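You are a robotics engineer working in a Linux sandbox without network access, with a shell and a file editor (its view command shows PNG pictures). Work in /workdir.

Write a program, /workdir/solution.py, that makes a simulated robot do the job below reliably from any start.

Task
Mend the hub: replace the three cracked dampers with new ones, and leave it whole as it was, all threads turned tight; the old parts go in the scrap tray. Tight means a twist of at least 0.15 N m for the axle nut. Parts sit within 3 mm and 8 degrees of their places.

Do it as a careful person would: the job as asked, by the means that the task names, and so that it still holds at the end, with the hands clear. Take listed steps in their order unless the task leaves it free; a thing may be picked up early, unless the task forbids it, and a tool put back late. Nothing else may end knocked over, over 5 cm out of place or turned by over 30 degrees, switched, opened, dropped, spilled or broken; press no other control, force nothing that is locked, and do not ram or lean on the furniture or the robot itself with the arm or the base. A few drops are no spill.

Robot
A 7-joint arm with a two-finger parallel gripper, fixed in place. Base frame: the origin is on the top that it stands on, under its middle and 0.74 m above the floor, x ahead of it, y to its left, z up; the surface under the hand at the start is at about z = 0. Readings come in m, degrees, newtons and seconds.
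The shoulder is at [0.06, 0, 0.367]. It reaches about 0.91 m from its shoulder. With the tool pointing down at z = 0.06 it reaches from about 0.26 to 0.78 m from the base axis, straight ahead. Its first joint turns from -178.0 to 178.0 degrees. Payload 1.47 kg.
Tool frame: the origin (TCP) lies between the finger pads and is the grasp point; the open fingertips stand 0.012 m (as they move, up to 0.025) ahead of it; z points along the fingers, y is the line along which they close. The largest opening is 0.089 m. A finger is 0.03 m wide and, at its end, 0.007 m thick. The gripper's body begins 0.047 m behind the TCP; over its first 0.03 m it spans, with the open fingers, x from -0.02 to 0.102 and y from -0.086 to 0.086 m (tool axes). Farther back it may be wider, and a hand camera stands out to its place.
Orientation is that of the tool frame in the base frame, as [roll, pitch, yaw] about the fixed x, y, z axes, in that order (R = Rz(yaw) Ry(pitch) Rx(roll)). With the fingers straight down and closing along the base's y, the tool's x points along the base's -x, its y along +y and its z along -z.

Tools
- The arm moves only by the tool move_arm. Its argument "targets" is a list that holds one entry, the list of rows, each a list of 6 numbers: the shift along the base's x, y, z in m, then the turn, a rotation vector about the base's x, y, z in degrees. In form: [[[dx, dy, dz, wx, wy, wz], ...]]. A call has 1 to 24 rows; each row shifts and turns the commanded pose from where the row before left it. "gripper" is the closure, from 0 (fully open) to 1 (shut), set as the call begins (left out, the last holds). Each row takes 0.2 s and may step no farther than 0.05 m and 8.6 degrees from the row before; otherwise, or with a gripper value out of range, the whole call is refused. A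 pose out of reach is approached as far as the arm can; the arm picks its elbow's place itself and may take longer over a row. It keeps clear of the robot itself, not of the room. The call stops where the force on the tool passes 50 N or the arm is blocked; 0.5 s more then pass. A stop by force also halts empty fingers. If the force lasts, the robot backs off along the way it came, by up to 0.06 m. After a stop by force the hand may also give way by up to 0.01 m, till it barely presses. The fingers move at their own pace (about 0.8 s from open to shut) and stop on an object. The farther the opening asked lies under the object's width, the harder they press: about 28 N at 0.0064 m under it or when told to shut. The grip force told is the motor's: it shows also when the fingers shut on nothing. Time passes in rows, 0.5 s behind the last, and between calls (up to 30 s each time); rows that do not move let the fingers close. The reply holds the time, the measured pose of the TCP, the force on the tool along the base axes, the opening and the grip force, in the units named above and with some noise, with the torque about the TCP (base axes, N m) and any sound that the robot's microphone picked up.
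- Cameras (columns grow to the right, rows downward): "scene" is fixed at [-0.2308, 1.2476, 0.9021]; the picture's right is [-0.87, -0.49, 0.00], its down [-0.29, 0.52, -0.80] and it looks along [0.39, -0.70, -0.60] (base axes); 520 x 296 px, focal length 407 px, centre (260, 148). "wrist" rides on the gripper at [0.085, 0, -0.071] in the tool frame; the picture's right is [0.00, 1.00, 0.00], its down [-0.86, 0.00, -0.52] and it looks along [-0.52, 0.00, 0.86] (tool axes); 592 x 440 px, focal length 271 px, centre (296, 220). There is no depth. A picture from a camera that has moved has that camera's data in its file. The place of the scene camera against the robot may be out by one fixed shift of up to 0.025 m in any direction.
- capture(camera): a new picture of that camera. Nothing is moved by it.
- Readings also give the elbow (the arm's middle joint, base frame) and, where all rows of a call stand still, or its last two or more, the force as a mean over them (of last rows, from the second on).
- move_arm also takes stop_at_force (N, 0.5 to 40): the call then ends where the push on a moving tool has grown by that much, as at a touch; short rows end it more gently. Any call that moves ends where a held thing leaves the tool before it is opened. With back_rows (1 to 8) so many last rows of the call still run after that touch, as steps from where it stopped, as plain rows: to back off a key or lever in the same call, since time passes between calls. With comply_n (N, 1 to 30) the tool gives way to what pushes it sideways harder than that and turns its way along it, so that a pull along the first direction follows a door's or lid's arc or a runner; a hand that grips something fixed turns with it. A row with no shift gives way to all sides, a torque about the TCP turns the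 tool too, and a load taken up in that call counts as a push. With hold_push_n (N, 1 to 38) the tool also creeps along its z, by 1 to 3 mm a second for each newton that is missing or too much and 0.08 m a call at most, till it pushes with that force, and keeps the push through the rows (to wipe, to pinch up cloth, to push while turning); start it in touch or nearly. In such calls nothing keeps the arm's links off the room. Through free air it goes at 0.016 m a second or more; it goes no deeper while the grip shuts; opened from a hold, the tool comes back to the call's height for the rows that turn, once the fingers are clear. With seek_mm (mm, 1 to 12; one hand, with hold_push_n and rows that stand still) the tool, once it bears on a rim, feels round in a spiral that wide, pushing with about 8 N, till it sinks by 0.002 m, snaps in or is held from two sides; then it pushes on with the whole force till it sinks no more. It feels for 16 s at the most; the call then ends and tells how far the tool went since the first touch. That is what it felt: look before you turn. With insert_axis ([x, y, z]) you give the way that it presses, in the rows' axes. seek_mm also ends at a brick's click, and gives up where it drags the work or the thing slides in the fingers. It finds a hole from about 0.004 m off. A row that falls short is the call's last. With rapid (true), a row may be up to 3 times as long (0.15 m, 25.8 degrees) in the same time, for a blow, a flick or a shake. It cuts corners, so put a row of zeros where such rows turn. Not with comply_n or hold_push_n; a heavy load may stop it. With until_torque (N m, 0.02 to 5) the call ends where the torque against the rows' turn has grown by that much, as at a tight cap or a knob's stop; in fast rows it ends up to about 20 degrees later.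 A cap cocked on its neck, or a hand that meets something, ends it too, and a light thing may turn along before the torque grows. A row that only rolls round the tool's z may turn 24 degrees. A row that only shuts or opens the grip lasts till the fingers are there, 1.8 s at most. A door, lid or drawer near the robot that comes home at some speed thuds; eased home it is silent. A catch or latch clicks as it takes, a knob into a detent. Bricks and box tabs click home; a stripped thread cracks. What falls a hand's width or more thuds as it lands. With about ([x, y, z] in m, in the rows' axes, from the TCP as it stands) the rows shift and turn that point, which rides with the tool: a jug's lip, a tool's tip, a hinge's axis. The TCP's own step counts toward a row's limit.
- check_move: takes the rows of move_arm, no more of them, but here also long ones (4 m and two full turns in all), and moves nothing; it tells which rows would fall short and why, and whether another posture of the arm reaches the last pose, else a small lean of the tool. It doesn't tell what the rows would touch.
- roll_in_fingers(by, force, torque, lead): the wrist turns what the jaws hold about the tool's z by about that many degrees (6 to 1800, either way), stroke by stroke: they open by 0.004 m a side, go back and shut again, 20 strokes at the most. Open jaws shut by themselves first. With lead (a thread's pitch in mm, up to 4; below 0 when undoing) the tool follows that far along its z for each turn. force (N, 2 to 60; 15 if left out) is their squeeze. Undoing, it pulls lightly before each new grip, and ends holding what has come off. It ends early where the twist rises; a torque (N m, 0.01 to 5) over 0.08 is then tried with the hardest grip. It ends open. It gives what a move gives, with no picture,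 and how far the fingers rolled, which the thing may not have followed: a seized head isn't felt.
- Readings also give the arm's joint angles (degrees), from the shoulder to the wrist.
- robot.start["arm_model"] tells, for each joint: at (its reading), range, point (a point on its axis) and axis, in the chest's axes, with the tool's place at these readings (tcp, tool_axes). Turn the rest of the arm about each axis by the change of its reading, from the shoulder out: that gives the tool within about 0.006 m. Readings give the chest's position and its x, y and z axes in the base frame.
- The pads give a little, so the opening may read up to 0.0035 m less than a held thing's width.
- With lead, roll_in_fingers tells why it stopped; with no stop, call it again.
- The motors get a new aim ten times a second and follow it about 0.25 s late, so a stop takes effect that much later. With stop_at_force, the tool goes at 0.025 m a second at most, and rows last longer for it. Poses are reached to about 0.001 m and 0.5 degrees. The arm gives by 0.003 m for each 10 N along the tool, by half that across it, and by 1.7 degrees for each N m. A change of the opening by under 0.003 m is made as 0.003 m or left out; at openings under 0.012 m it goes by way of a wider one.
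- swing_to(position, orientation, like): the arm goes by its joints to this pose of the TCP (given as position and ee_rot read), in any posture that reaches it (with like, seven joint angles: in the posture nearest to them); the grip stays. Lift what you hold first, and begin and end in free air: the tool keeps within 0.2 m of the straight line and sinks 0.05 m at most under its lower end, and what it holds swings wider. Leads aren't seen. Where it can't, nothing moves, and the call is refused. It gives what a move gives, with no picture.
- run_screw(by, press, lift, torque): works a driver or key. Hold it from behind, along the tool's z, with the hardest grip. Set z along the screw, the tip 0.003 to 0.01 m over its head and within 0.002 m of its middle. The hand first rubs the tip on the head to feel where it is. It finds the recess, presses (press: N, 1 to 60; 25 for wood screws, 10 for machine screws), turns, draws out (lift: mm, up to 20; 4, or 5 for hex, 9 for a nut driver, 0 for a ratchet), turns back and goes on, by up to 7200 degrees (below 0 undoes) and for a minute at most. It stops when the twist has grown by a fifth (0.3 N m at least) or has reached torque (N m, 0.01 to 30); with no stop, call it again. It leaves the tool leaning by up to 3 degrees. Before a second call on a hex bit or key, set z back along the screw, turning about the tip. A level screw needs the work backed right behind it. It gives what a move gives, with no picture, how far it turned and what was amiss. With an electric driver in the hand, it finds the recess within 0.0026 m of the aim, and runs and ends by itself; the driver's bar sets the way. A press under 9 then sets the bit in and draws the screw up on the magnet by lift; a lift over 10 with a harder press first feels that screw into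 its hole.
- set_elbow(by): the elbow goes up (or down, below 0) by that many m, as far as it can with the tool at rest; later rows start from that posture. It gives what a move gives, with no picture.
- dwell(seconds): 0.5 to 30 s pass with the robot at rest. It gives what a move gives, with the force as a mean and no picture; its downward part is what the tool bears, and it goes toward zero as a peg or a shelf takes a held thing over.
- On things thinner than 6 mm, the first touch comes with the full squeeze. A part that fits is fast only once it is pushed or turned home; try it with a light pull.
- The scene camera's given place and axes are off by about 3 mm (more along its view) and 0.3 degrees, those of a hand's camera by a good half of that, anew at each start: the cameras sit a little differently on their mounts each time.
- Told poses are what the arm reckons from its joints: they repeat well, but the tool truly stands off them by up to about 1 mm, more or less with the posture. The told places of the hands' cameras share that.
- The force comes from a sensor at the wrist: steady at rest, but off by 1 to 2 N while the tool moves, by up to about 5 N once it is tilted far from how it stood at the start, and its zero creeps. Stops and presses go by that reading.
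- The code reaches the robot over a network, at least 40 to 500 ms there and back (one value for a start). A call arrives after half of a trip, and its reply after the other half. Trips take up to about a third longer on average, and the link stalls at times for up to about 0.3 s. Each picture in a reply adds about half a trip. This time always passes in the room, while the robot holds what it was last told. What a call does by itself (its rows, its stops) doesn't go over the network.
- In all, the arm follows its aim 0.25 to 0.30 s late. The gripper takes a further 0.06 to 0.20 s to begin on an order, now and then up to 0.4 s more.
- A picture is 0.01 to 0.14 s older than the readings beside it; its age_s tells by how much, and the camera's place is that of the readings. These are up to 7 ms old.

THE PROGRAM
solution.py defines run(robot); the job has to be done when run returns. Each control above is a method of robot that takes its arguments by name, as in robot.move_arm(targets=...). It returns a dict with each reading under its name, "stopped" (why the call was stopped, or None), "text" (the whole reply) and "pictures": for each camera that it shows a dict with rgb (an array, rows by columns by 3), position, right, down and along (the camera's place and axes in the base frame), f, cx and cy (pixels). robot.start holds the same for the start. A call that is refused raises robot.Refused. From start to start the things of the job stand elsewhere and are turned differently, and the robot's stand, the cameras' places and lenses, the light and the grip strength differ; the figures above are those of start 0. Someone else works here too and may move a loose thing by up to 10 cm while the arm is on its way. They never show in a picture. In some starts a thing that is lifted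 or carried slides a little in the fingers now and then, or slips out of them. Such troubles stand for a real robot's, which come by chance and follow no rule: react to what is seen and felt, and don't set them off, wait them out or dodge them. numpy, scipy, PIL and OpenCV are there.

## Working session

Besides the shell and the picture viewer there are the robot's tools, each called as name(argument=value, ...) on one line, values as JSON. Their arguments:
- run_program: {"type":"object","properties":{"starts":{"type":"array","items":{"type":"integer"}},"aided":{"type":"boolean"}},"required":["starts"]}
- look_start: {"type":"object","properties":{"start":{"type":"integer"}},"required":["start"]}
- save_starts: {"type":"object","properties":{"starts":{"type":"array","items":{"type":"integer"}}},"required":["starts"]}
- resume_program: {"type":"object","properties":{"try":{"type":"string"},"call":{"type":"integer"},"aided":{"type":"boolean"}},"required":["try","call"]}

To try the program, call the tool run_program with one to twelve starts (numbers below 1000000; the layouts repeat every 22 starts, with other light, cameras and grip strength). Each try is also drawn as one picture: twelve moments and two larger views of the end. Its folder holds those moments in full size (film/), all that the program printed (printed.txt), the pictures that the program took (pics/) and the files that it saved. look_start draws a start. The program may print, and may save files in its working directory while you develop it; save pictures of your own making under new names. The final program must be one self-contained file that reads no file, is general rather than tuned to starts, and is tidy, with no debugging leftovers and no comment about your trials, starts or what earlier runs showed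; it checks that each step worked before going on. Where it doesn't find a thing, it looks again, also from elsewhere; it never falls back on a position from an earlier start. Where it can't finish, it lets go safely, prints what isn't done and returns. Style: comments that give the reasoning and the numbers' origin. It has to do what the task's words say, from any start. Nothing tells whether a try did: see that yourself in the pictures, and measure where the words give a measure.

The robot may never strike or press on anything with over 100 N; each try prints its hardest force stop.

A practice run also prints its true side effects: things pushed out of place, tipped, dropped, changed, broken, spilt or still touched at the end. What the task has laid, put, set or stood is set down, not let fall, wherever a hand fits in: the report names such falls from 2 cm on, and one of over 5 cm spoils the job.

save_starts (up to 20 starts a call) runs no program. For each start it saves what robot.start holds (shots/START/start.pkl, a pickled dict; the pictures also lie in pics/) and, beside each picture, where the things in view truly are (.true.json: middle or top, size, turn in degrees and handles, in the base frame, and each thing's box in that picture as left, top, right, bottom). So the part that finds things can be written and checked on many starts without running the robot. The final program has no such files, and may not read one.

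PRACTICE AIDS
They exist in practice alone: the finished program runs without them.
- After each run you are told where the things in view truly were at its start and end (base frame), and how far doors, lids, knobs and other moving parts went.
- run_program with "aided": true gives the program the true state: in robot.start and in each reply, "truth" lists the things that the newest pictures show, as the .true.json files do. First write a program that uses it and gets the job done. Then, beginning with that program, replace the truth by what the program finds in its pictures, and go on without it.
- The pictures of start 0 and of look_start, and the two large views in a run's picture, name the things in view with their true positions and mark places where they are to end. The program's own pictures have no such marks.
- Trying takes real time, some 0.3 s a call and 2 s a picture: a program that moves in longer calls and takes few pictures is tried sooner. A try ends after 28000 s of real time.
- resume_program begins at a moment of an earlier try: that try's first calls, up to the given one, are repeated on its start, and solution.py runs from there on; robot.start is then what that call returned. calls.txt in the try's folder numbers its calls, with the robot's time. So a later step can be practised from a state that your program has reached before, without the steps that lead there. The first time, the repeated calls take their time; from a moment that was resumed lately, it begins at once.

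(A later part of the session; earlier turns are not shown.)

```bash
cd /workdir && sed -n 244,280p src/30_things.py; cat src/50_arm.py
```

```text
def locate(views, colour, inside, outside, period, near, within):
    """Find a big thing of one colour by trying all places and yaws, coarsely at first.

    `inside` are points on it (own frame), `outside` points on the bench just beside it.
    Gives the pose, and the share of the points on it that show its colour.
    """
    maps = []
    for view in views:
        own, bench = (colour_mask(view, name).astype(np.float32) for name in (colour, 'blue'))
        maps.append(cv2.GaussianBlur(np.dstack([own - bench, bench - own, view.usable.astype(np.float32)]), (0, 0), 1.5))

    def shares(points, channel, places, yaw):
        points = places[:, None] + points @ turn(UP, yaw).T
        seen = sum(view.sample(image, view.project(points)) for view, image in zip(views, maps))
        return (seen[..., channel] / np.maximum(seen[..., 2], 1)).mean(1)

    def best(places, yaws):
        table = np.array([shares(inside, 0, places, yaw) + shares(outside, 1, places, yaw) for yaw in yaws])
        i, j = np.unravel_index(table.argmax(), table.shape)
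        return table[i, j], places[j], yaws[i]

    starts = sorted((best(square(near, within, 0.025), [yaw]) for yaw in np.arange(0, period, 10)), key=lambda s: -s[0])
    results = []
    for score, place, yaw in starts[:4]:
        for step in (0.012, 0.006, 0.003, 0.0015):
            score, place, yaw = best(square(place, 3 * step, step), yaw + np.arange(-2, 3) * step * 300)
        results.append((score, place, yaw))
    _, place, yaw = max(results, key=lambda s: s[0])
    return Pose.upright(place, yaw), shares(inside, 0, place[None], yaw)[0]


def find_tray(views, near, within):
    return locate(views, 'red', np.vstack([rectangle(0.094, 0.074, TRAY_RIM), rectangle(0.05, 0.04, TRAY_FLOOR, 2)]),
                  rectangle(0.108, 0.088, TRAY_RIM), 180, near, within)



# ---------------------------------------------------------------------------------------------
# The arm.

FULL_OPENING = 0.089
ROW_GRAIN = np.repeat([0.0001, 0.1], 3)


class Mishap(Exception):
    """A step went wrong; another try may mend it."""


def pointing_down(heading, pitch=0.0):
    """The tool's axes with the camera on this side; `pitch` swings the fingers toward that side."""
    return turn(UP, heading) @ turn([0, 1, 0], -pitch) @ np.diag([1.0, -1.0, -1.0])


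def backed_off(tool, distance):
    return tool.shifted(-distance * tool.R[:, 2])


def placed(pose, spheres):
    return np.c_[pose @ spheres[:, :3], spheres[:, 3]]


def filled(low, high, spacing, radius):
    """Spheres all through a box."""
    xs, ys, zs = (np.linspace(a, b, 2 + int(abs(b - a) / spacing)) for a, b in zip(low, high))
    return [(x, y, z, radius) for x in xs for y in ys for z in zs]


@functools.lru_cache
def hand_spheres(opening):
    """The hand in the tool's frame: points on the pads, small spheres on the links, the palm, the body and the camera."""
    rows = []
    for i, corners in enumerate(finger_boxes(opening)):
        # The pads' points are close enough for the tray's wall not to pass between them.
        rows += filled(*corners, *((0.0055, 0) if i < 2 else (0.025, 0.005)))
    rows += [(0, y, -0.067, 0.02) for y in (-0.02, 0.02)] + [(0, 0, z, 0.048) for z in (-0.12, -0.15, -0.19, -0.24)]
    rows += [(0.083, y, -0.072, 0.026) for y in (-0.025, 0, 0.025)] + [(0.065, 0, -0.11, 0.035)]
    return np.array(rows)


def is_plain(angles):
    """Whether there is such a posture, and its elbow is up: with the elbow far round, the arm is in its own way."""
    return angles is not None and abs(angles[2]) < 50


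class Chain:
    """The arm's joints, from the robot's own model of them."""

    def __init__(self, start):
        model, chest = start['arm_model'], np.array(start['chest position'])
        self.zero, self.points = np.array(model['at']), model['point'] + chest
        self.axes = model['axis'] / np.linalg.norm(model['axis'], axis=1)[:, None]
        self.tool = Pose(model['tcp'] + chest, Rotation.from_matrix(np.transpose(model['tool_axes'])).as_matrix())
        # Plans leave each joint 10 degrees, and keep the elbow bent: at 40 degrees it has 0.015 m to give.
        self.limits = (np.array(model['range']) + [10, -10]).T
        self.limits[0, 3] = 40

    def forward(self, angles):
        """The tool's pose, and a point on and the direction of each joint's axis."""
        R, shift, points, axes = np.eye(3), np.zeros(3), [], []
        for point, axis, angle in zip(self.points, self.axes, np.radians(angles - self.zero)):
            points.append(R @ point + shift)
            axes.append(R @ axis)
            R = R @ cv2.Rodrigues(axis * angle)[0]
            shift = points[-1] - R @ point
        return Pose(shift, R) @ self.tool, np.array(points), np.array(axes)

    def solve(self, pose, seed=None):
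        """Joint angles for a tool pose, or None. Without a seed: the plain posture, elbow up."""
        if seed is None:
            toward = azimuth(backed_off(pose, 0.2).p)
            seed = [toward, 20, 0, 110, 0, 50, wrap(toward - pose.yaw)]
        angles = np.clip(seed, *self.limits)
        for _ in range(30):
            tool, points, axes = self.forward(angles)
            # A radian counts as 0.3 m.
            error = np.r_[pose.p - tool.p, 0.3 * cv2.Rodrigues(pose.R @ tool.R.T)[0].ravel()]
            if np.linalg.norm(error) < 3e-4:
                return angles
            slopes = np.vstack([np.cross(axes, tool.p - points).T, 0.3 * axes.T])
            for _ in range(2):
                step = np.degrees(slopes.T @ np.linalg.solve(slopes @ slopes.T + 1e-4 * np.eye(6), error))
                slopes[:, np.where(step > 0, angles >= self.limits[1], angles <= self.limits[0])] = 0
            angles = np.clip(angles + step / max(1, np.abs(step).max() / 25), *self.limits)
        return None

    def spheres(self, angles, hand):
        """The hand, the forearm, and the elbow's motor, which stands out to the right, at these angles."""
        tool, points, axes = self.forward(angles)
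        arm = np.vstack([np.linspace(points[5], points[3], 6), points[3] - 0.06 * axes[3]])
        return np.vstack([placed(tool, hand), np.c_[arm, np.full(7, 0.06)]])


class Arm:
    """The robot's calls. `pose` is the measured pose; `aim` the commanded one, from which the rows count."""

    def __init__(self, robot):
        self.robot, self.chain = robot, Chain(robot.start)
        self.width = 0.0  # of what the jaws hold
        self.note(robot.start, None)

    def note(self, reply, aim):
        self.reply, self.opening, self.joints = reply, reply['grip_width'], np.array(reply['joint angles'])
        self.pose = Pose(reply['position'], Rotation.from_euler('xyz', reply['ee_rot'], degrees=True).as_matrix())
        # The robot drops an aim that it cannot get to, and takes up the measured pose.
        self.aim = aim if aim and np.linalg.norm(aim.p - self.pose.p) < 0.006 else self.pose
        if self.width and (self.opening < max(self.width - 0.006, 0.014) or reply['finger_force'] < 5):
            self.width = 0.0
            raise Mishap('the part slipped')

    def step(self, shift=(0, 0, 0), rotation=(0, 0, 0), pace=0.04, turn_pace=8.0, **options):
        """Move by a shift and a turn, so far a row at the most. Tells whether the move was stopped."""
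        count = max(1, int(np.ceil(max(np.linalg.norm(shift) / pace, np.linalg.norm(rotation) / turn_pace) - 1e-6)))
        # The robot rounds each row, so the way is marked out on its grain: then the errors do not add up.
        marks = np.round(np.linspace(0, np.r_[shift, rotation], count + 1) / ROW_GRAIN) * ROW_GRAIN
        for done in range(0, count, 24):
            rows = np.diff(marks[done:done + 25], axis=0).round(4)
            reply = self.robot.move_arm(targets=[rows.tolist()], **options)
            way = rows.sum(0) * np.repeat([1, np.pi / 180], 3)
            if not reply['stopped']:
                self.note(reply, self.aim.nudged(way))
                continue
            # After a touch the aim lies on the rows' line, as far along as the tool got.
            share = (reply['position'] - self.aim.p) @ way[:3] / max(way[:3] @ way[:3], 1e-9)
            self.note(reply, self.aim.nudged(share * way) if 'stop_at_force' in options else None)
            return True
        return False

    def toward(self, goal, pace=0.04, **options):
        return self.step(goal.p - self.aim.p, rotation_vector(goal.R @ self.aim.R.T), pace, **options)

    def glide(self, goal, pace=0.04, **options):
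        """Go straight to a pose that is expected to be free."""
        if self.toward(goal, pace, **options) or np.linalg.norm(goal.p - self.pose.p) > 0.006:
            raise Mishap('the hand was held up on its way')

    def swing_once(self, goal, angles):
        """Go to a pose by the joints. Tells whether the robot found a way."""
        orientation = Rotation.from_matrix(goal.R).as_euler('xyz', degrees=True)
        try:
            reply = self.robot.swing_to(position=goal.p.tolist(), orientation=orientation.tolist(), like=angles.tolist())
        except self.robot.Refused:
            return False
        self.note(reply, goal)
        if reply['stopped']:
            raise Mishap('the arm was held up on its way')
        return True

    def swing(self, goal, angles):
        """Swing at one go if the robot will. Between unlike postures it takes only stages, kept from sagging."""
        def goes_part_way(share):
            posture = self.joints + share * (angles - self.joints)
            stage = self.chain.forward(posture)[0]
            stage.p[2] = max(stage.p[2], self.aim.p[2], goal.p[2])
            posture = self.chain.solve(stage, posture)
            return posture is not None and self.swing_once(stage, posture)

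        for _ in range(8):
            if self.swing_once(goal, angles):
                return True
            if not any(map(goes_part_way, (0.5, 0.3, 0.15))):
                break
        return False

    def open(self, opening):
        self.width = 0.0
        self.step(gripper=max(0.0, 1 - opening / FULL_OPENING))

    def shut(self):
        """Shut the jaws; gives the width of what they hold, 0 if nothing or just the axle (0.012; parts are 0.016 up)."""
        self.step(gripper=1.0)
        self.width = self.opening if self.opening > 0.014 else 0.0
        return self.width

    def load(self):
        """The upward force on the tool, as a mean at rest."""
        self.note(self.robot.dwell(seconds=0.5), self.aim)
        return self.reply['mean force'][2]

    def picture(self):
        # A picture is up to 0.14 s older than the pose that is told with it: let the arm come to rest.
        time.sleep(0.3)
        return self.robot.capture(camera='wrist')['pictures']['wrist']
```

```bash
cd /workdir && sed -n 1,250p src/60_worker.py
```

```text
# ---------------------------------------------------------------------------------------------
# Taking parts up and setting them down.

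PLAY = 0.016  # the jaws come and go this much wider than the part; at a pinch a third of it does
HOVER = 0.06  # from this far back the camera sees a part clear of the fingers
SIGHT = np.array([-0.33, 0, 0.944])  # the line of sight, in the tool's frame, that is best clear of them
FLAT = [0.003, 0.003, 0, 0, 0, 5]  # the slack of a part that lies on something level
LOOSE = [0.004, 0.004, 0.004, 8, 8, 8]  # and of one that may lean
BERTH = 0.018  # what a swing leaves between the hand and anything else
# What the hand leaves on its way in, by choice and at a pinch. From 0 down it may brush the soft
# cloth, and use up the padding round its links: that way ends at any touch.
MARGINS = (0.001, 0.0, -0.004)
SWEEP = (-150, 105)  # the headings between which the raised arm is clear of its mast
TOUCH = 4.0  # N; twice what the force reads wrong by in motion


def play(margin):
    return PLAY if margin > 0 else PLAY / 3


def awkwardness(tool, side=0):
    """A cost that rises steeply toward the end of the wrist's range, where the camera points at the robot."""
    return 3 * (wrap(tool.yaw - azimuth(tool.p) - side) / 180) ** 4


def lowest_point(tool, opening):
    hand = placed(tool, hand_spheres(round(opening, 3)))
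    return (hand[:, 2] - hand[:, 3]).min()


def seating_grasps(part):
    """Poses of the tool, in the part's frame, with which the part can be put in its place; each with a cost."""
    kind = part.kind
    above = [kind.holds[0][0][0], 0, kind.tips + fingertip(kind.width)]
    for heading in kind.headings:
        grasp = Pose(above, pointing_down(heading))
        cost = awkwardness(part.goal @ grasp) if part.goal else 0
        # From 1.5 on, at 150 degrees, the wrist is at its end. Over a pocket the camera sees best from outside.
        if cost < 1.5:
            yield cost + 0.5 * (kind is NEW_DAMPER and heading != 0), grasp


def other_grasps(kind, pose):
    """Any grasp that leans by under 60 degrees: the tool's pose, the width, and the share of the hold that the pads cover."""
    for middle, axis, width, sides in kind.holds:
        middle, axis = pose @ middle, pose.R @ axis
        patch = np.array([(a, b) for a in np.linspace(-1, 1, 9) for b in np.linspace(-1, 1, 7)]) @ np.array(sides) @ pose.R.T
        if abs(axis[2]) > 0.65:
            continue
        # Up to 20 degrees askew the pads still hold by friction, so the jaws may also close level.
        closings = [axis, unit(axis * [1, 1, 0])] if 0.2 < abs(axis[2]) < 0.35 else [axis]
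        for y in np.vstack([closings, np.negative(closings)]):
            for pitch in range(-50, 51, 10):
                z = turn(y, pitch) @ (y * y[2] - UP) / np.sqrt(1 - y[2] ** 2)
                R = np.c_[np.cross(y, z), y, z]
                for aside in np.arange(-0.012, 0.013, 0.004):
                    for depth in np.arange(0.010, -0.006, -0.002):
                        x, _, ahead = (patch @ R + [aside, 0, -depth]).T
                        share = np.mean((np.abs(x) < 0.014) & (ahead < -0.001)) * abs(y @ axis) ** 8
                        if share > 0.2 and z[2] < -0.5:
                            yield Pose(middle - R @ [aside, 0, fingertip(width) - depth], R), width, share


def releases(kind, grip, width):
    """Ways to set down a part that is held so, best first: a cost, and the tool's pose over a place at the origin.

    A part that is let go within 30 degrees of a rest drops onto it (the spacer tips back up to 54, a damper up to 41).
    """
    found = []
    for pitch in range(-30, 61, 10):
        R = pointing_down(0, pitch)
        fall, regrips = kind.nearest_rest(R @ grip.R)
        lean = angle_between(fall[2], UP)
        if lean < 6:
            R, lean = fall @ R, 0
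        tool = kind.laid(R @ grip.R, np.zeros(3), 0) @ grip.inverse()
        drop = max(0, 0.0015 - lowest_point(tool, width))
        if lean <= 30 and drop < 0.01:
            found.append((10 * regrips + lean / 10 + abs(pitch) / 30 + 500 * drop, tool.shifted(drop * UP)))
    return sorted(found, key=lambda f: f[0])


def pushes(corners, direction):
    """Poses of the tool, each with a cost, that have the shut fingertips just behind a part and under its top."""
    middle, top = corners.mean(0), corners[:, 2].max()
    rear = middle + direction * ((corners - middle) @ direction).min()
    tips = box_corners(*finger_boxes(0)[0])[1::2, :] * [1, 1, 0]
    for lean, side in [(0, 0)] + [(lean, side) for lean in (15, 30) for side in range(0, 360, 45)]:
        for twist in range(-150, 151, 30):
            R = turn(level(side), lean) @ pointing_down(heading_of(direction) + twist)
            front = np.abs(tips @ R.T @ direction).max() + 0.003
            for z in (middle[2], top - 0.004):
                tip = np.append((rear - front * direction)[:2], z)
                yield lean + 1000 * z, Pose(tip - fingertip(0) * R[:, 2], R)


class Worker:
    """Moves about the room, looks for parts, takes them up and sets them down."""

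    def __init__(self, robot):
        self.arm, self.room = Arm(robot), Room()
        self.mount = None  # the camera's true seat, once it is measured
        self.held = self.grip = None  # the part in the jaws, and its pose in the tool's frame
        self.chosen, self.failed = None, []  # the tool's pose that is being tried, and those that went wrong
        self.balked = None  # where the held part could not be set down
        # Swings stay above this height: over the leaflet till that is found, then over all that is loose.
        self.lowest = 0.36

    def is_clear(self, spheres, margin, without):
        spheres = np.c_[spheres[:, :3], np.maximum(spheres[:, 3] + margin, 0)]
        return self.room.clearance(spheres, without, cloth=margin > 0) > 0 and not self.room.meets_wall(spheres)

    def is_free(self, tool, openings, margin, without=None):
        """Whether the arm reaches this pose, and keeps the margin there."""
        hand = np.vstack([hand_spheres(round(opening, 3)) for opening in openings])
        angles = self.arm.chain.solve(tool) if self.is_clear(placed(tool, hand), margin, without) else None
        return is_plain(angles) and self.is_clear(self.arm.chain.spheres(angles, hand), margin, without)

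    def can_enter(self, tool, width, margin=MARGINS[0], without=None):
        """Whether the hand is free at this pose and on its way in."""
        return all(self.is_free(backed_off(tool, back), (width, width + play(margin)), least, without)
                   for back, least in ((0, margin), (HOVER, max(margin, 0)), (HOVER / 3, margin)))

    def choose(self, options, suits):
        """Of (cost, tool pose, width), the cheapest that suits. What has failed twice is left out."""
        for _, tool, width in sorted(options, key=lambda option: option[0]):
            failures = sum(np.linalg.norm(tool.p - old.p) < 0.01 and np.abs(tool.R - old.R).max() < 0.2 for old in self.failed)
            if failures < 2 and suits(tool, width):
                self.chosen = tool
                return tool, width
        return None

    def lifted(self, pose, height, hand, seed=None):
        """The pose lifted to this height and till the hand is clear, and its joint angles; None if out of reach.

        If need be it is drawn toward the middle of the arm's reach, 0.4 from the shoulder, where the slanting way is free.
        """
        easier = np.sign(0.4 - span(pose.p, SHOULDER)) * level(azimuth(pose.p))
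        odd = None
        for shift in (0, 0.03, 0.08, 0.15):
            higher = pose.shifted(max(height - pose.p[2], 0) * UP + shift * easier)
            while self.room.clearance(placed(higher, hand), floor=self.lowest) < BERTH + 0.003:
                higher = higher.shifted(0.005 * UP)
            if shift:
                gaps = [self.room.clearance(placed(Pose(p, pose.R), hand)) for p in np.linspace(pose.p, higher.p, 25)]
                if min(gaps) < min(gaps[0] - 0.001, 0.005):
                    continue
            angles = self.arm.chain.solve(higher, seed)
            if is_plain(angles):
                return higher, angles
            if angles is not None and not odd:
                odd = higher, angles
        return odd

    def cross(self, goal, tries):
        """Go up, swing across and come down; as low as is clear, so that a part that slips has least far to fall.

        Tells whether the robot found a way in so many tries.
        """
        hand = hand_spheres(round(self.arm.opening, 3))
        if self.held:
            hand = np.vstack([hand, placed(self.grip, np.array(filled(self.held.kind.low, self.held.kind.high, 0.025, 0)))])

        def is_wide(angles, is_high):
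            """The robot itself keeps its links off its stand, but knows nothing of what it holds."""
            spheres = self.arm.chain.spheres(angles, hand)
            gap = min(self.room.clearance(spheres, self.room.stand, self.lowest), self.room.clearance(spheres[:len(hand)]))
            return (is_high or gap > BERTH) and not self.room.meets_wall(spheres)

        def is_open(start, first, end, last):
            # Each step of the check moves the hand by about 0.02 m.
            count = 2 + int(np.abs((last - first) / [1.5, 1.5, 2, 2, 4, 4, 10]).max())
            # A swing sinks by 0.05 at the most: from 0.5 up, whatever way the robot takes is over all things.
            return all(is_wide(angles, min(start.p[2], end.p[2]) > 0.5) for angles in np.linspace(first, last, count)[1:])

        for height in np.arange(0.09, 0.6, 0.02):
            start, first = self.lifted(self.arm.aim, height, hand, self.arm.joints) or (self.arm.aim, self.arm.joints)
            end, last = self.lifted(goal, height, hand) or (None, None)
            if not (end and is_open(start, first, end, last)):
                continue
            if np.linalg.norm(start.p - self.arm.aim.p) > 0.001:
                # Beside its mast the robot cuts the rise short; over the leaflet's top (0.27) it is high enough as it is.
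                if self.arm.toward(start) and self.arm.pose.p[2] < 0.3:
                    raise Mishap('the hand was held up on its way')
                # On the way up the arm picks its elbow's place itself, which may make for another swing.
                if np.abs(self.arm.joints - first).max() > 15 and not is_open(start, self.arm.joints, end, last):
                    continue
            if self.arm.swing(end, last):
                if np.linalg.norm(goal.p - end.p) > 0.001:
                    self.arm.glide(goal, 0.03)
                return True
            tries -= 1
            if not tries:
                break
        return False

    def travel(self, goal):
        """Close to the robot one posture may not lead to the next, and far out the arc between them may meet the wall.

        Then the way is by a plain posture out in the open.
        """
        if not self.cross(goal, 2):
            toward = np.clip(azimuth(self.arm.aim.p), *SWEEP)
            if not (self.cross(Pose(SHOULDER + 0.44 * level(toward) + 0.38 * UP, pointing_down(toward)), 8) and self.cross(goal, 8)):
                raise Mishap('the arm finds no way')

    def look(self):
        """A view with the hand blanked out. What it holds is measured first, as it may have slid."""
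        view = View(self.arm.picture(), self.mount or Pose())
        blank_out_hand(view, self.arm.opening, 3 if self.mount else 8)
        if self.held:
            self.measure_grip(view)
            blank_out(view, view.tool @ self.grip @ self.held.kind.shape.corners, 3)
        return view

    def measure_grip(self, view):
        """Between flat pads a part can only slide along the tool's x and z and turn about its y."""
        kind, pose, axes = self.held.kind, view.tool @ self.grip, view.tool.R
        shape, middle = kind.held_shape, pose @ kind.middle
        steady = fit(shape, pose, [view], [0.001, 0.0005, 0.0003, 0.3, 1, 2], (4, 3, 2, 1.5), axes)[0]
        # Only the sprocket is so big that it also looks smaller when it has slid down.
        turned = [Pose(middle - sunk * UP, turn(axes[:, 1], angle) @ pose.R) @ Pose(-kind.middle)
                  for angle in range(-30, 31, 10) for sunk in ((0, 0.005, 0.01) if kind is SPROCKET else (0,))]
        slid, rating = best_fit(shape, turned, [view], 0.012, [0.003, 0.0005, 0.003, 0.3, 6, 2], axes)
        # One picture tells the distance poorly, so a shift along the line of sight is no sign of a slide.
        aside = np.linalg.norm(np.cross(slid @ kind.middle - steady @ kind.middle, unit(middle - view.camera.p)))
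        has_slid = (rating > max(kind.sure, 1.15 * rate(shape, steady, [view]))
                    and (aside > 0.001 or np.linalg.norm(rotation_vector(slid.R @ steady.R.T)) > 6))
        self.grip = view.tool.inverse() @ (slid if has_slid else steady)

    def look_at(self, point, distance, side=0):
        """Look at a point from above, with the camera to one side; the hand leans where it would not reach."""
        toward = azimuth(point)
        for more in (0, 0.06, 0.12, 0.2):
            for lean in (0, 15, 30, 45, 60):
                R = turn(level(toward + 90), -lean) @ pointing_down(toward + side)
                tool = Pose(point - R @ (CAMERA.p + (distance + more) * SIGHT), R)
                if self.is_free(tool, [FULL_OPENING], 0.025):
                    self.travel(tool)
                    return self.look()
        return None

    def overview(self, toward):
        """Look over the bench from high up, as close to the robot (so off the walls) as the mast lets the arm come."""
        toward = np.clip(toward, *SWEEP)
        self.travel(Pose(SHOULDER + 0.44 * level(toward) + 0.5 * UP, pointing_down(toward, 35)))
        return self.look()
```

```bash
cd /workdir && sed -n 250,483p src/60_worker.py
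```

```text
    def without_known(self, kind, views):
        """The views with the parts of this kind blanked out whose places are known."""
        views = [copy.deepcopy(view) for view in views if view]
        for part in self.room.parts():
            if part.kind is kind:
                for view in views:
                    blank_out(view, part.pose @ kind.shape.corners, 1)
        return views

    def sightings(self, kind, views):
        """Places on the bench where a part of this kind may be, each with how doubtful it is (0 to 1)."""
        for view in self.without_known(kind, views):
            if kind is SPROCKET:
                seen = [(pose @ kind.middle, 1) for z in (0, 0.03, 0.06) for pose in find_bolt_circle(view, z)[:1]]
            else:
                seen = [(self.room.sighted(view.camera.p, place, kind.middle[2]), share)
                        for place, share in blobs(view, kind.colour, kind.middle[2], kind.areas)]
            yield from ((place, 1 - share) for place, share in seen if place is not None)

    def find(self, part, views=()):
        """Look for a part: in these views, round where it was last, then over the whole bench.

        A clear find ends the search; without one it goes on to the end, and the likeliest counts.
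        """
        kind = part.kind
        guess = np.append(part.middle[:2], self.room.floor(part.middle))
        passed, finds = [other.middle for other in self.room.parts()], []

        def is_at(place, spread=0.0):
            rating, pose = self.examine(kind, place, spread)
            if rating > kind.sure:
                finds.append((rating - 0.05 * part.doubts_at(pose @ kind.middle), pose))
            return any(rating > kind.sure + 0.1 for rating, _ in finds)

        def is_in(views, most_doubt):
            seen = sorted(self.sightings(kind, views), key=lambda s: span(s[0], guess) + 0.5 * s[1])
            for place, _ in [s for s in seen if s[1] <= most_doubt or span(s[0], guess) < 0.08][:12]:
                if all(span(place, other) > 0.015 for other in passed):
                    passed.append(place)
                    if is_at(place):
                        return True
            return False

        # Against the hub a part may make no patch of its own: there it is combed out by its edges.
        if not (is_in(views, 0.5) or any(is_in([self.look_at(guess, 0.33, side)], 0.5) for side in (0, 90))
                or is_at(guess, 0.08) or is_in([self.overview(azimuth(guess) + side) for side in (0, -35, 35)], 1.0) or finds):
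            raise Mishap(f'the {kind.name} is not to be found')
        pose = max(finds, key=lambda find: find[0])[1]
        if kind is SPROCKET:
            # It looks the same every 60 degrees; likeliest it has turned least.
            pose = pose @ Pose.upright((0, 0, 0), 60 * round((part.pose.yaw - pose.yaw) / 60))
        part.pose, part.known, part.fitted = pose, True, False

    def examine(self, kind, centre, spread):
        """Look round a place from two sides, which gives height and lean too. Gives the best rating and pose."""
        views = self.without_known(kind, [self.look_at(centre, 0.2 + spread / 2, side) for side in (-60, 60)])
        options = []
        for place in square(centre, spread, 0.04) if views else []:
            place[2] = self.room.floor(place) + kind.middle[2]
            pose, _ = best_fit(kind.shape, kind.attitudes(place), views, 0.02, LOOSE, rise=0.03, blur=2)
            if self.is_decoy(kind, pose @ kind.middle):
                continue
            # Top and bottom look much alike unless the height is held. It is likeliest that a part
            # lies flat and right way up, so the other ways have to fit better by some hundredths.
            for face in (pose, kind.turned_over(pose)):
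                for start, slack, odds in ((self.settled(kind, face), FLAT, 1), (face, LOOSE, 0.9)):
                    option = fit(kind.shape, start, views, slack)[0]
                    options.append((rate(kind.shape, option, views) * (odds - 0.05 * (option.tilt > 120)), option))
        return max(options, key=lambda option: option[0], default=(0, None))

    def is_decoy(self, kind, middle):
        """What seems to lie inside another part or on the leaflet is a piece of that.

        The sprocket's boss looks much like the spacer, which cannot lie nearer than 0.028 to its axis.
        """
        parts = self.room.parts()
        return (any(thing.gaps(middle[None])[0] < 0 for thing in parts + [self.room.leaflet])
                or any((kind, part.kind) == (SPACER, SPROCKET) and span(middle, part.middle) < 0.026 for part in parts))

    def settled(self, kind, pose):
        """Where a part comes to rest from this pose."""
        middle = pose @ kind.middle
        pose = kind.laid(kind.nearest_rest(pose.R)[0] @ pose.R, middle, self.room.floor(middle))
        return kind.turned_over(pose) if kind.two_sided and pose.tilt > 120 else pose

    def confirm(self, part):
        """Look whether a loose part is still where it is thought to be, and correct its place."""
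        pose, rating = best_fit(part.kind.shape, [part.pose], [self.look()], 0.008, FLAT)
        if rating > part.kind.sure:
            part.pose = pose
        # One that was found again where it could not be made out before merely shows badly from here.
        elif not part.doubts_at(part.middle):
            part.doubt()
            self.chosen = None
            raise Mishap(f'the {part.kind.name} is not where it was')

    def choose_grasp(self, part, side):
        """A grasp that can seat the part if there is one, else the one that brings it nearest to upright.

        Gives the tool's pose in the part's frame, the width that is held, and the opening to come with.
        """
        kind = part.kind

        @functools.lru_cache
        def others():
            return [(cost + angle_between(tool.R[:, 2], -UP) / 30 + 2 * (1 - share) + awkwardness(tool), tool, width)
                    for tool, width, share in other_grasps(kind, part.pose) if lowest_point(tool, width) > 0.001
                    for cost, _ in releases(kind, tool.inverse() @ part.pose, width)[:1]]

        seating = [(cost + awkwardness(part.pose @ grasp, side), part.pose @ grasp, kind.width)
                   for cost, grasp in seating_grasps(part)]
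        for margin in MARGINS:
            suits = functools.partial(self.can_enter, margin=margin, without=part)
            choice = self.choose(seating, suits) or (kind is not SPROCKET and self.choose(others(), suits))
            if choice:
                return part.pose.inverse() @ choice[0], choice[1], choice[1] + play(margin)
        part.doubt()
        self.push_out(part)
        raise Mishap(f'the fingers cannot get at the {kind.name}')

    def push_out(self, part):
        """Push a part that is hemmed in to where it has more room."""
        corners = part.pose @ part.kind.shape.corners
        bottom = corners[:, 2].min()

        def gap(way, height):
            return self.room.gaps(corners * [1, 1, 0] + way + (bottom + height) * UP, part).min()

        def is_open(way):
            """Whether the part keeps off its neighbours, and on what bears it."""
            return (all(gap(share * way, 0.01) > min(gap(0, 0.01), 0) - 0.003 for share in (0.2, 0.4, 0.7, 1))
                    and self.room.floor(part.middle + way) > bottom - 0.012)

        ways = filter(is_open, (length * level(heading) for length in (0.02, 0.04, 0.06) for heading in range(0, 360, 15)))
        for way in sorted(ways, key=lambda way: 0.1 * np.linalg.norm(way) - min(gap(way, 0.018), 0.04))[:20]:
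            def suits(tool, width):
                return all(self.is_clear(placed(tool.shifted(share * way), hand_spheres(width)), MARGINS[-1], part)
                           for share in (0, 1, 0.5, 0.25, 0.75)) and self.can_enter(tool, width, MARGINS[-1], part)

            choice = self.choose([(cost, tool, 0) for cost, tool in pushes(corners, unit(way))], suits)
            if choice:
                self.travel(backed_off(choice[0], HOVER))
                self.arm.shut()
                self.arm.toward(choice[0], 0.004, stop_at_force=TOUCH)
                if np.linalg.norm(choice[0].p - self.arm.pose.p) < 0.005:
                    self.arm.step(way, pace=0.003, stop_at_force=2 * TOUCH)
                    part.pose = part.pose.shifted(way)
                return

    def pinch(self, part, side=0):
        """Shut the jaws on a part, by choice with the camera this far round from pointing outward."""
        grasp, width, opening = self.choose_grasp(part, side)
        self.travel(backed_off(part.pose @ grasp, HOVER))
        self.arm.open(opening)
        if not part.fitted:
            self.confirm(part)
        tool = part.pose @ grasp
        # The hand is in line with the part before the fingers get to it.
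        if not self.arm.toward(backed_off(tool, 0.035), 0.005, stop_at_force=TOUCH):
            self.arm.toward(tool, 0.004, stop_at_force=TOUCH)
        # The pads give by up to 0.0035; the nut is 0.006 wider over its flange.
        if np.linalg.norm(tool.p - self.arm.pose.p) > 0.003 or not -0.004 < self.arm.shut() - width < 0.007:
            part.doubt()
            raise Mishap(f'the jaws missed the {part.kind.name}')

    def lift(self, part, height):
        """Lift the part in the jaws slowly, till its bottom is at this height."""
        grip = self.arm.pose.inverse() @ part.pose
        self.held, self.grip = part, grip.shifted([0, -(grip @ part.kind.middle)[1], 0])
        part.known, part.fitted, part.fallen, part.doubts = False, False, False, []
        self.chosen = self.balked = None
        self.arm.glide(self.arm.aim.shifted((height - part.kind.bottom(part.pose)) * UP), 0.012)
        self.look()

    def held_bottom(self):
        return self.held.kind.bottom(self.arm.pose @ self.grip)

    def let_go(self):
        """Open the jaws and draw back; gives the part, at the pose that it was let go in."""
        part, self.held = self.held, None
        part.pose = self.arm.pose @ self.grip
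        self.arm.open(self.arm.opening + PLAY)
        self.arm.glide(backed_off(self.arm.aim, HOVER), 0.015)
        return part

    def set_down(self, places):
        """Set the held part down at the best of (cost, place). Tells whether there was room at any."""
        kind, width = self.held.kind, self.arm.width

        def suits(tool, width):
            """The part, raised off its floor, keeps 0.006 from its neighbours; and once upright it can be taken for seating."""
            if self.room.gaps(tool @ self.grip @ kind.shape.corners + 0.008 * UP).min() < 0.006 or not self.can_enter(tool, width):
                return False
            pose = self.settled(kind, tool @ self.grip)
            return kind is OLD_DAMPER or pose.tilt > 10 or any(
                self.can_enter(pose @ grasp, kind.width) for _, grasp in seating_grasps(self.held))

        places = [(cost, place) for cost, place in places if self.balked is None or span(place, self.balked) > 0.04]
        options = [(cost + 10 * dearness + abs(side) / 300, Pose.upright(place, azimuth(place) + side) @ tool, width)
                   for cost, tool in releases(kind, self.grip, width)[:7]
                   for dearness, place in places[:60] for side in range(-150, 151, 15)]
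        choice = self.choose(options, suits)
        if not choice:
            return False
        tool = choice[0]
        self.travel(tool.shifted(HOVER * UP))
        self.look()
        place = tool @ self.grip @ kind.middle
        if not self.arm.toward(tool.shifted(0.012 * UP), 0.005, stop_at_force=TOUCH):
            self.arm.toward(tool.shifted(-0.012 * UP), 0.002, stop_at_force=TOUCH)
        # An early touch at a second place too means that the part hangs lower than thought: it is down.
        if self.held_bottom() > self.room.floor(place) + 0.012 and self.balked is None:
            self.balked = place
            raise Mishap(f'something is in the way of the {kind.name}')
        self.chosen = None
        part = self.let_go()
        part.pose, part.known = self.settled(kind, part.pose), True
        self.confirm(part)
        return True

    def recover(self):
        """After a mishap: keep hold of a part that is still in the jaws, else open them and draw back."""
        if self.chosen:
            self.failed.append(self.chosen)
        self.chosen, self.arm.width = None, 0.0
        if self.held and not self.arm.shut():
            self.held.pose, self.held.fallen = self.arm.pose @ self.grip, True
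            self.held = None
        if not self.held:
            if self.arm.reply['finger_force'] > 2:
                self.arm.open(self.arm.opening + PLAY)
            if self.arm.pose.p[2] < 0.2:
                self.arm.toward(backed_off(self.arm.aim, 0.03), 0.015)
```

```bash
cd /workdir && cat src/70_job.py
```

```text
# ---------------------------------------------------------------------------------------------
# The job.

LEAD = 0.00125  # the axle's thread rises this much in a turn
# The nut is turned in strokes from one side of the wrist's range to the other, by whole flats.
STROKE = 240
# Parts have about 0.0008 of room in their places: feeling round in steps of 0.0011 cannot miss.
NUDGES = 0.0011 * np.array(sorted(((x, y, 0) for x in range(-3, 4) for y in range(-1, 2)),
                                  key=lambda n: n[0] ** 2 + 1.5 * n[1] ** 2)[:15])


class HubJob(Worker):
    def __init__(self, robot):
        super().__init__(robot)
        self.hub, self.tray, self.board = (
            self.room.add(Thing(blocks, Pose(), False)) for blocks in (HUB_BLOCKS, TRAY_BLOCKS, BOARD_BLOCKS))
        self.nut, self.spacer, self.sprocket, *dampers = (
            self.room.add(Part(kind)) for kind in [NUT, SPACER, SPROCKET] + 3 * [OLD_DAMPER] + 3 * [NEW_DAMPER])
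        self.cracked, self.spares = dampers[:3], dampers[3:]
        self.overviews = []
        # Where each part belongs, in the hub's frame.
        self.homes = {part: Pose(z * UP) for part, z in
                      ((self.nut, NUT_SEAT), (self.spacer, SPACER_SEAT), (self.sprocket, SPROCKET_SEAT))}
        self.homes.update(zip(dampers, 2 * POCKETS))

    def steps(self):
        """The spares are found before the hub is opened, so that it is not left open for want of them."""
        def each(verb, action, parts):
            return [(verb.format(part.kind.name), functools.partial(action, part)) for part in parts]

        stack = [self.nut, self.spacer, self.sprocket]
        return ([('find the things', self.survey), ('measure the hub', self.measure_hub)]
                + each('find a {}', self.find_spare, self.spares)
                + each('take the {} off', self.put_aside, stack)
                + [('find the pockets', self.find_pockets)]
                + each('put a {} in the tray', self.scrap, self.cracked)
                + each('fit a {}', self.fit_part, self.spares)
                + each('put the {} back', self.fit_part, stack[:0:-1])
                + [('screw the axle nut on tight', self.screw_on), ('check the tray', self.check_scrap)])

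    def home(self, part):
        return self.hub.pose @ self.homes[part]

    # -- Finding

    def survey(self):
        """Find the hub by its ring of bolts, and round it the tray, the board and the leaflet."""
        start = azimuth(self.arm.pose.p)
        sides = iter((0, 30, -30, 60, -60, 90, -90, 15, -15))
        while not self.hub.known:
            side = next(sides, None)
            if side is None:
                raise Mishap('the hub is not to be found')
            view = self.overview(start + side)
            self.overviews.append(view)
            for pose in find_bolt_circle(view, SPROCKET_SEAT)[:1]:
                self.hub.pose, rating, _ = fit(CLOSED_HUB, pose.shifted(-SPROCKET_SEAT * UP), [view], FLAT)
                self.hub.known = rating > 0.35
        hub, shift = self.hub.pose.p, 3 * len(self.overviews) % 11
        self.overviews += [self.overview(azimuth(hub) + side + shift) for side in (-40, -5, 30)]
        self.room.map_bench(self.overviews)
        for thing, finder in ((self.tray, find_tray), (self.board, find_board), (self.room.leaflet, find_leaflet)):
            thing.pose, share = finder(self.overviews, hub, 0.45)
            # Much of a thing may be hidden or out of the pictures.
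            thing.known = share > 0.1
        if not (self.tray.known and self.board.known and self.room.leaflet.known):
            raise Mishap('the tray, the board or the leaflet is not to be found')
        self.lowest = 0.045

    def measure_hub(self):
        """Views from all round and from two heights agree only with the camera's true seat, so they give that too."""
        views, centre = [], self.hub.pose.p
        for height, side in ((0.30, 0), (0.17, -90), (0.17, 0), (0.17, 90)):
            self.travel(Pose(centre + height * UP, pointing_down(azimuth(centre) + side)))
            views.append(self.look())
        pose, rating, mount = fit(CLOSED_HUB, self.hub.pose, views, [0.005, 0.005, 0, 0, 0, 3], (10, 8, 6, 4, 3, 2, 1.5),
                                  mount_slack=[0.002, 0.002, 0.003, 0.2, 0.2, 0.2])
        if rating < 0.5:
            raise Mishap('the hub does not look as it should')
        self.hub.pose, self.mount = pose, mount
        for part in (self.spacer, self.sprocket):
            part.pose, part.known, part.fitted = self.home(part), True, True
        if not self.is_fitted(self.nut, views):
            raise Mishap('the axle nut is not to be seen')

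    def is_fitted(self, part, views):
        """Whether the views show the part in its place (the nut: anywhere on the thread)."""
        kind, home = part.kind, self.home(part)
        poses = [home]
        if part is self.nut:
            poses = [home @ Pose.upright(z * UP, yaw) for z in (0, 0.004, 0.008, 0.013) for yaw in range(-30, 30, 10)]
        pose, rating = best_fit(kind.fitted_shape, poses, views, 0.001, [0.0005, 0.0005, 0.002, 0, 0, 3])
        is_down = part is self.nut or pose.p[2] < home.p[2] + 0.003
        part.known = part.fitted = rating > kind.sure and span(pose.p, home.p) < 0.003 and is_down
        if part.fitted:
            part.pose = Pose([*home.p[:2], max(pose.p[2], home.p[2])], pose.R) if part is self.nut else home
        return part.fitted

    def hub_views(self, hub=None, distance=0.19):
        centre = (hub or self.hub.pose).p + 0.08 * UP
        return [view for view in (self.look_at(centre, distance, side) for side in (-60, 60)) if view]

    def locate_hub(self):
        """The hub stands loose, and may have been pushed with all that is in it. If it is gone, look from farther off."""
        shape, before = CLOSED_HUB if self.sprocket.fitted else OPEN_HUB, self.hub.pose
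        pose = before
        for distance, within in ((0.19, 0.02), (0.35, 0.11), (0.19, 0.02)):
            views = self.hub_views(pose, distance)
            starts = [Pose.upright(pose.p, yaw) for yaw in range(0, 120, 5)]
            pose, rating = best_fit(shape, starts, views, within, FLAT, blur=2) if views else (pose, 0)
            if rating > 0.4 and distance < 0.2:
                turned = wrap(pose.yaw - before.yaw, 60)
                # The first measure is the finer one, so it stands unless this one is clearly another.
                if span(pose.p, before.p) > 0.0007 or abs(turned) > 1.5:
                    self.hub.pose = Pose.upright(pose.p, before.yaw + turned)
                    for part in self.homes:
                        if part.fitted:
                            part.pose = self.hub.pose @ before.inverse() @ part.pose
                return

    def locate_part(self, part):
        """Make sure that a part's place is known. One that was lost over the hub may have dropped into its place."""
        if part.known or part is self.held:
            return
        if span(part.pose.p, self.hub.pose.p) < 0.08:
            self.is_fitted(part, self.hub_views())
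            # Steel on steel, the spacer is hard to tell from the bearing under it: the jaws feel for it.
            if part is self.spacer and part.known:
                with contextlib.suppress(Mishap):
                    self.pinch(part)
                self.recover()
        if not part.known:
            self.find(part)

    def find_spare(self, part):
        part.pose = self.board.pose
        self.find(part, self.overviews)

    def find_pockets(self):
        """The pockets lie under every other bolt of the sprocket: the cracked dampers show which."""
        views = self.hub_views()

        def rating(hub):
            return sum(rate(OLD_DAMPER.fitted_shape, hub @ self.homes[part], views) for part in self.cracked)

        other = self.hub.pose @ Pose.upright((0, 0, 0), 60)
        if rating(other) > rating(self.hub.pose):
            self.hub.pose, self.homes[self.sprocket] = other, Pose.upright(SPROCKET_SEAT * UP, -60)
        for part in self.cracked:
            part.pose = self.home(part)
        if not any([self.is_fitted(part, views) for part in self.cracked]):
            raise Mishap('the cracked dampers are not to be seen')

    # -- Taking apart

    def take(self, part):
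        """Have the part in hand, clear of the hub."""
        if part is self.held:
            return
        on_axle = span(part.pose.p, self.hub.pose.p) < 0.005
        if part is self.nut and part.fitted:
            self.pinch(part, -STROKE / 2)
            self.unscrew()
        else:
            self.pinch(part)
        self.lift(part, AXLE_TOP + 0.01 if on_axle else part.kind.bottom(part.pose) + 0.035)

    def park(self, shunned=()):
        """Set the held part down on the bare bench, by choice well off these things."""
        radius = np.abs(self.held.kind.high[:2]).max()
        if not self.set_down(self.room.free_places(radius, self.hub.pose.p, [thing.pose.p for thing in shunned])):
            raise Mishap(f'there is no room for the {self.held.kind.name}')

    def put_aside(self, part):
        self.locate_part(part)
        if part is self.held or self.hub.gaps(part.middle[None])[0] < 0.04 + part.kind.high[0]:
            self.take(part)
            # It stays there for long, so it leaves the hand room at the hub and at the other loose parts.
            self.park([self.hub] + [other for other in self.room.parts() if not other.fitted])

    def in_tray(self, part):
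        x, y, z = self.tray.pose.inverse() @ part.middle
        return part.known and abs(x) < 0.09 and abs(y) < 0.07 and z < TRAY_RIM

    def locate_tray(self):
        """The tray is loose, and may have been moved with all that is in it. Gives the view of it."""
        before = self.tray.pose
        view = self.look_at(before.p, 0.3) or self.overview(azimuth(before.p))
        pose, share = find_tray([view], before.p, 0.15)
        pose = Pose.upright(pose.p, before.yaw + wrap(pose.yaw - before.yaw, 180))
        if share > 0.4:
            for part in filter(self.in_tray, self.homes):
                part.pose = pose @ before.inverse() @ part.pose
            self.tray.pose = pose
        return view

    def scrap(self, part):
        if self.held is None or self.balked is not None:
            self.locate_tray()
        self.locate_part(part)
        if self.in_tray(part) and part.may_stay:
            return
        self.take(part)
        # The tray's ends are filled first, which leaves most room for the fingers.
        spots = [(abs(y) / 2 - abs(x), self.tray.pose @ [x, y, TRAY_FLOOR])
                 for x in np.linspace(-0.06, 0.06, 9) for y in np.linspace(-0.04, 0.04, 5)]
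        if not self.set_down(spots):
            # Taken anew from the open bench, it can be held another way.
            self.park()
        if not self.in_tray(part):
            raise Mishap('a cracked damper is not in the tray')

    # -- Putting together

    def can_seat(self):
        """Whether the held part sits about as in a seating grasp, so that the fingers will clear the hub."""
        tool = self.grip.inverse()
        return (angle_between(tool.R[:, 2], -UP) < 12 and abs(self.arm.width - self.held.kind.width) < 0.004
                and any(abs(wrap(tool.yaw - grasp.yaw)) < 15 and span(tool.p, grasp.p) < 0.01
                        and -0.004 < tool.p[2] - grasp.p[2] < 0.008 for _, grasp in seating_grasps(self.held)))

    def take_for_seating(self, part):
        """A part that lies badly or far off is first set down nearer and more upright; twice is enough for any."""
        for _ in range(4):
            self.take(part)
            if self.can_seat():
                return
            self.park()
        raise Mishap(f'the {part.kind.name} will not come upright')

    def seat(self, goal, entry, depth):
        """Lower the held part till its bottom is at `depth` or under; at the height `entry` it goes in or meets a rim."""
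        def tool(height, nudge=(0, 0, 0), yaw=0):
            pose = Pose([*goal.p[:2], height], turn(UP, yaw) @ goal.R) @ self.grip.inverse()
            return pose.shifted(pose.R @ nudge)

        def goes_down(height, *offsets):
            self.arm.toward(tool(height + 0.005, *offsets), 0.004, stop_at_force=TOUCH + 4)
            self.arm.toward(tool(goal.p[2] - 0.006, *offsets), 0.002, stop_at_force=push)
            # A part that seems to stand high may have slid down in the fingers.
            if self.held_bottom() > depth:
                self.look()
            return self.held_bottom() < depth

        part = self.held
        # The sprocket's lugs may rub in the dampers' slots; a light part would turn in the fingers under more than a touch.
        push = 3 * TOUCH if part is self.sprocket else TOUCH
        self.travel(tool(entry + 0.015))
        self.look()
        if not self.can_seat():
            raise Mishap(f'the {part.kind.name} has slid in the fingers')
        for nudge in NUDGES:
            if goes_down(entry, nudge):
                return
            if part is self.sprocket and self.held_bottom() < DAMPER_TOP + 0.003:
                # It is on the axle, but its lugs have missed the dampers' slots. It looks the
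                # same when turned by 60 degrees, so after a fall it may be out by that much.
                other = -60 * np.sign(wrap(self.arm.pose.yaw - azimuth(goal.p)))
                for yaw in np.add.outer([0, 2.5, -2.5], [other, 0]).ravel():
                    self.arm.toward(self.arm.aim.shifted((DAMPER_TOP + 0.005 - self.held_bottom()) * UP), 0.004)
                    if goes_down(DAMPER_TOP, nudge, yaw):
                        return
                break
        # Set down and taken anew, the part sits in the fingers as it should.
        self.park()
        raise Mishap(f'the {part.kind.name} does not go in')

    def round_goal(self, part, side):
        """The place of a part that fits at any yaw, turned so that the camera comes to this side."""
        centre = self.home(part).p
        return Pose.upright(centre, azimuth(centre) + side - self.grip.inverse().yaw)

    def fit_part(self, part):
        self.locate_part(part)
        if part.fitted and part.may_stay:
            return
        part.goal = None if part is self.spacer else self.home(part)
        self.take_for_seating(part)
        goal = part.goal or self.round_goal(part, 0)
        self.seat(goal, HUB_TOP if part in self.spares else AXLE_TOP, goal.p[2] + 0.0025)
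        self.let_go()
        if not self.is_fitted(part, [self.look()]):
            raise Mishap(f'the {part.kind.name} does not sit as it should')

    # -- The nut

    def turn_nut(self, degrees, pace, **options):
        """Turn the nut (anticlockwise from above), following its thread. Tells whether the turn was stopped."""
        grip = self.arm.pose.inverse() @ self.nut.pose
        stopped = self.arm.step(LEAD * degrees / 360 * UP, degrees * UP, turn_pace=pace, rapid=True, **options)
        self.nut.pose = self.arm.pose @ grip
        return stopped

    def regrip_nut(self, side):
        """Open, turn by whole flats till the camera is at this side, and shut again."""
        back = 60 * round((side - wrap(self.arm.pose.yaw - azimuth(self.arm.pose.p))) / 60)
        self.arm.open(NUT.width + PLAY)
        self.arm.step(rotation=back * UP, turn_pace=24)
        if abs(self.arm.shut() - NUT.width) > 0.004:
            self.nut.known = False
            raise Mishap('the jaws missed the axle nut')

    def nut_holds(self):
        """Pull by 0.003: the arm gives that much for 10 N, and a free nut weighs next to nothing."""
        before = self.arm.load()
        self.arm.step(0.003 * UP)
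        holds = before - self.arm.load() > 3
        self.arm.step(-0.003 * UP)
        return holds

    def unscrew(self):
        """Ends with the nut free in the jaws. The thread holds it for about 0.008 of the axle."""
        for stroke in range(14):
            if stroke:
                self.regrip_nut(-STROKE / 2)
                self.turn_nut(STROKE, 24)
            else:
                self.turn_nut(24, 4)
                self.turn_nut(STROKE - 24, 24)
            if self.nut.pose.p[2] > NUT_SEAT + 0.005 and not self.nut_holds():
                return
        self.nut.known = False
        raise Mishap('the axle nut does not come off')

    def screw_on(self):
        nut = self.nut
        self.locate_part(nut)
        if not nut.fitted:
            self.take_for_seating(nut)
            self.seat(self.round_goal(nut, STROKE / 2), AXLE_TOP, AXLE_TOP - 0.006)
            # Let go and taken anew, the nut is on the tool's axis.
            self.let_go()
            if not self.is_fitted(nut, self.hub_views()):
                raise Mishap('the axle nut is not on the axle')
        self.pinch(nut, STROKE / 2)
        self.arm.step(-0.001 * UP)
        for stroke in range(16):
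            if stroke:
                self.regrip_nut(STROKE / 2)
            flats = self.arm.opening
            stopped = self.turn_nut(-STROKE, 12, until_torque=0.2)
            if (stopped or self.arm.opening > flats + 0.001) and self.tighten(flats):
                break
        else:
            nut.known = False
            raise Mishap('the axle nut does not tighten')
        self.arm.open(NUT.width + PLAY)
        self.arm.glide(backed_off(self.arm.aim, HOVER), 0.015)
        if not self.is_fitted(nut, self.hub_views()):
            raise Mishap('the axle nut is not to be seen')
        # A nut that binds in the upper half of its way is cocked on the thread.
        if nut.pose.p[2] > NUT_SEAT + 0.0035:
            self.put_aside(nut)
            raise Mishap('the axle nut binds before it is down')

    def tighten(self, flats):
        """Turn on in small steps till the nut's corners pry the jaws apart, which takes about 0.3 N m."""
        twists = []
        while len(twists) < 3 or (len(twists) < 8 and self.arm.opening < flats + 0.0007):
            self.turn_nut(-2.5, 2.5)
            twists.append(self.arm.reply['moment'][2])
        # One reading is good to 0.07 N m, the mean of three to 0.04: the 0.15 that is asked is then sure.
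        return np.mean(twists[-3:]) > 0.23

    def check_scrap(self):
        view = self.locate_tray()
        for part in self.cracked:
            if part.known:
                part.pose, rating = best_fit(part.kind.shape, [part.pose], [view], 0.008, FLAT)
                part.known = rating > part.kind.sure
        for part in self.cracked:
            if not self.in_tray(part):
                self.scrap(part)

    # -- The whole

    def persist(self, step):
        """Try a step till it works, 15 times at the most. Gives what went wrong last, or None."""
        trouble = None
        for _ in range(15):
            try:
                if trouble:
                    self.recover()
                    if self.mount and not self.held:
                        self.locate_hub()
                step()
                return None
            except (Mishap, self.arm.robot.Refused) as mishap:
                trouble = mishap
        return trouble

    def stand_back(self):
        """Set down what is still held, and lift the hand clear."""
        if self.persist(lambda: self.held and self.park()) and self.held:
            self.arm.step(-self.held_bottom() * UP, pace=0.004, stop_at_force=TOUCH)
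            self.let_go()
        self.arm.step(max(0.25 - self.arm.aim.p[2], 0) * UP)


def run(robot):
    job = HubJob(robot)
    steps = job.steps()
    for i, (_, step) in enumerate(steps):
        trouble = job.persist(step)
        if trouble:
            print(f'Stopped, as {trouble}. Not done:', '; '.join(name for name, _ in steps[i:]))
            job.persist(job.recover)
            break
    else:
        print('The hub is mended.')
    job.persist(job.stand_back)
```

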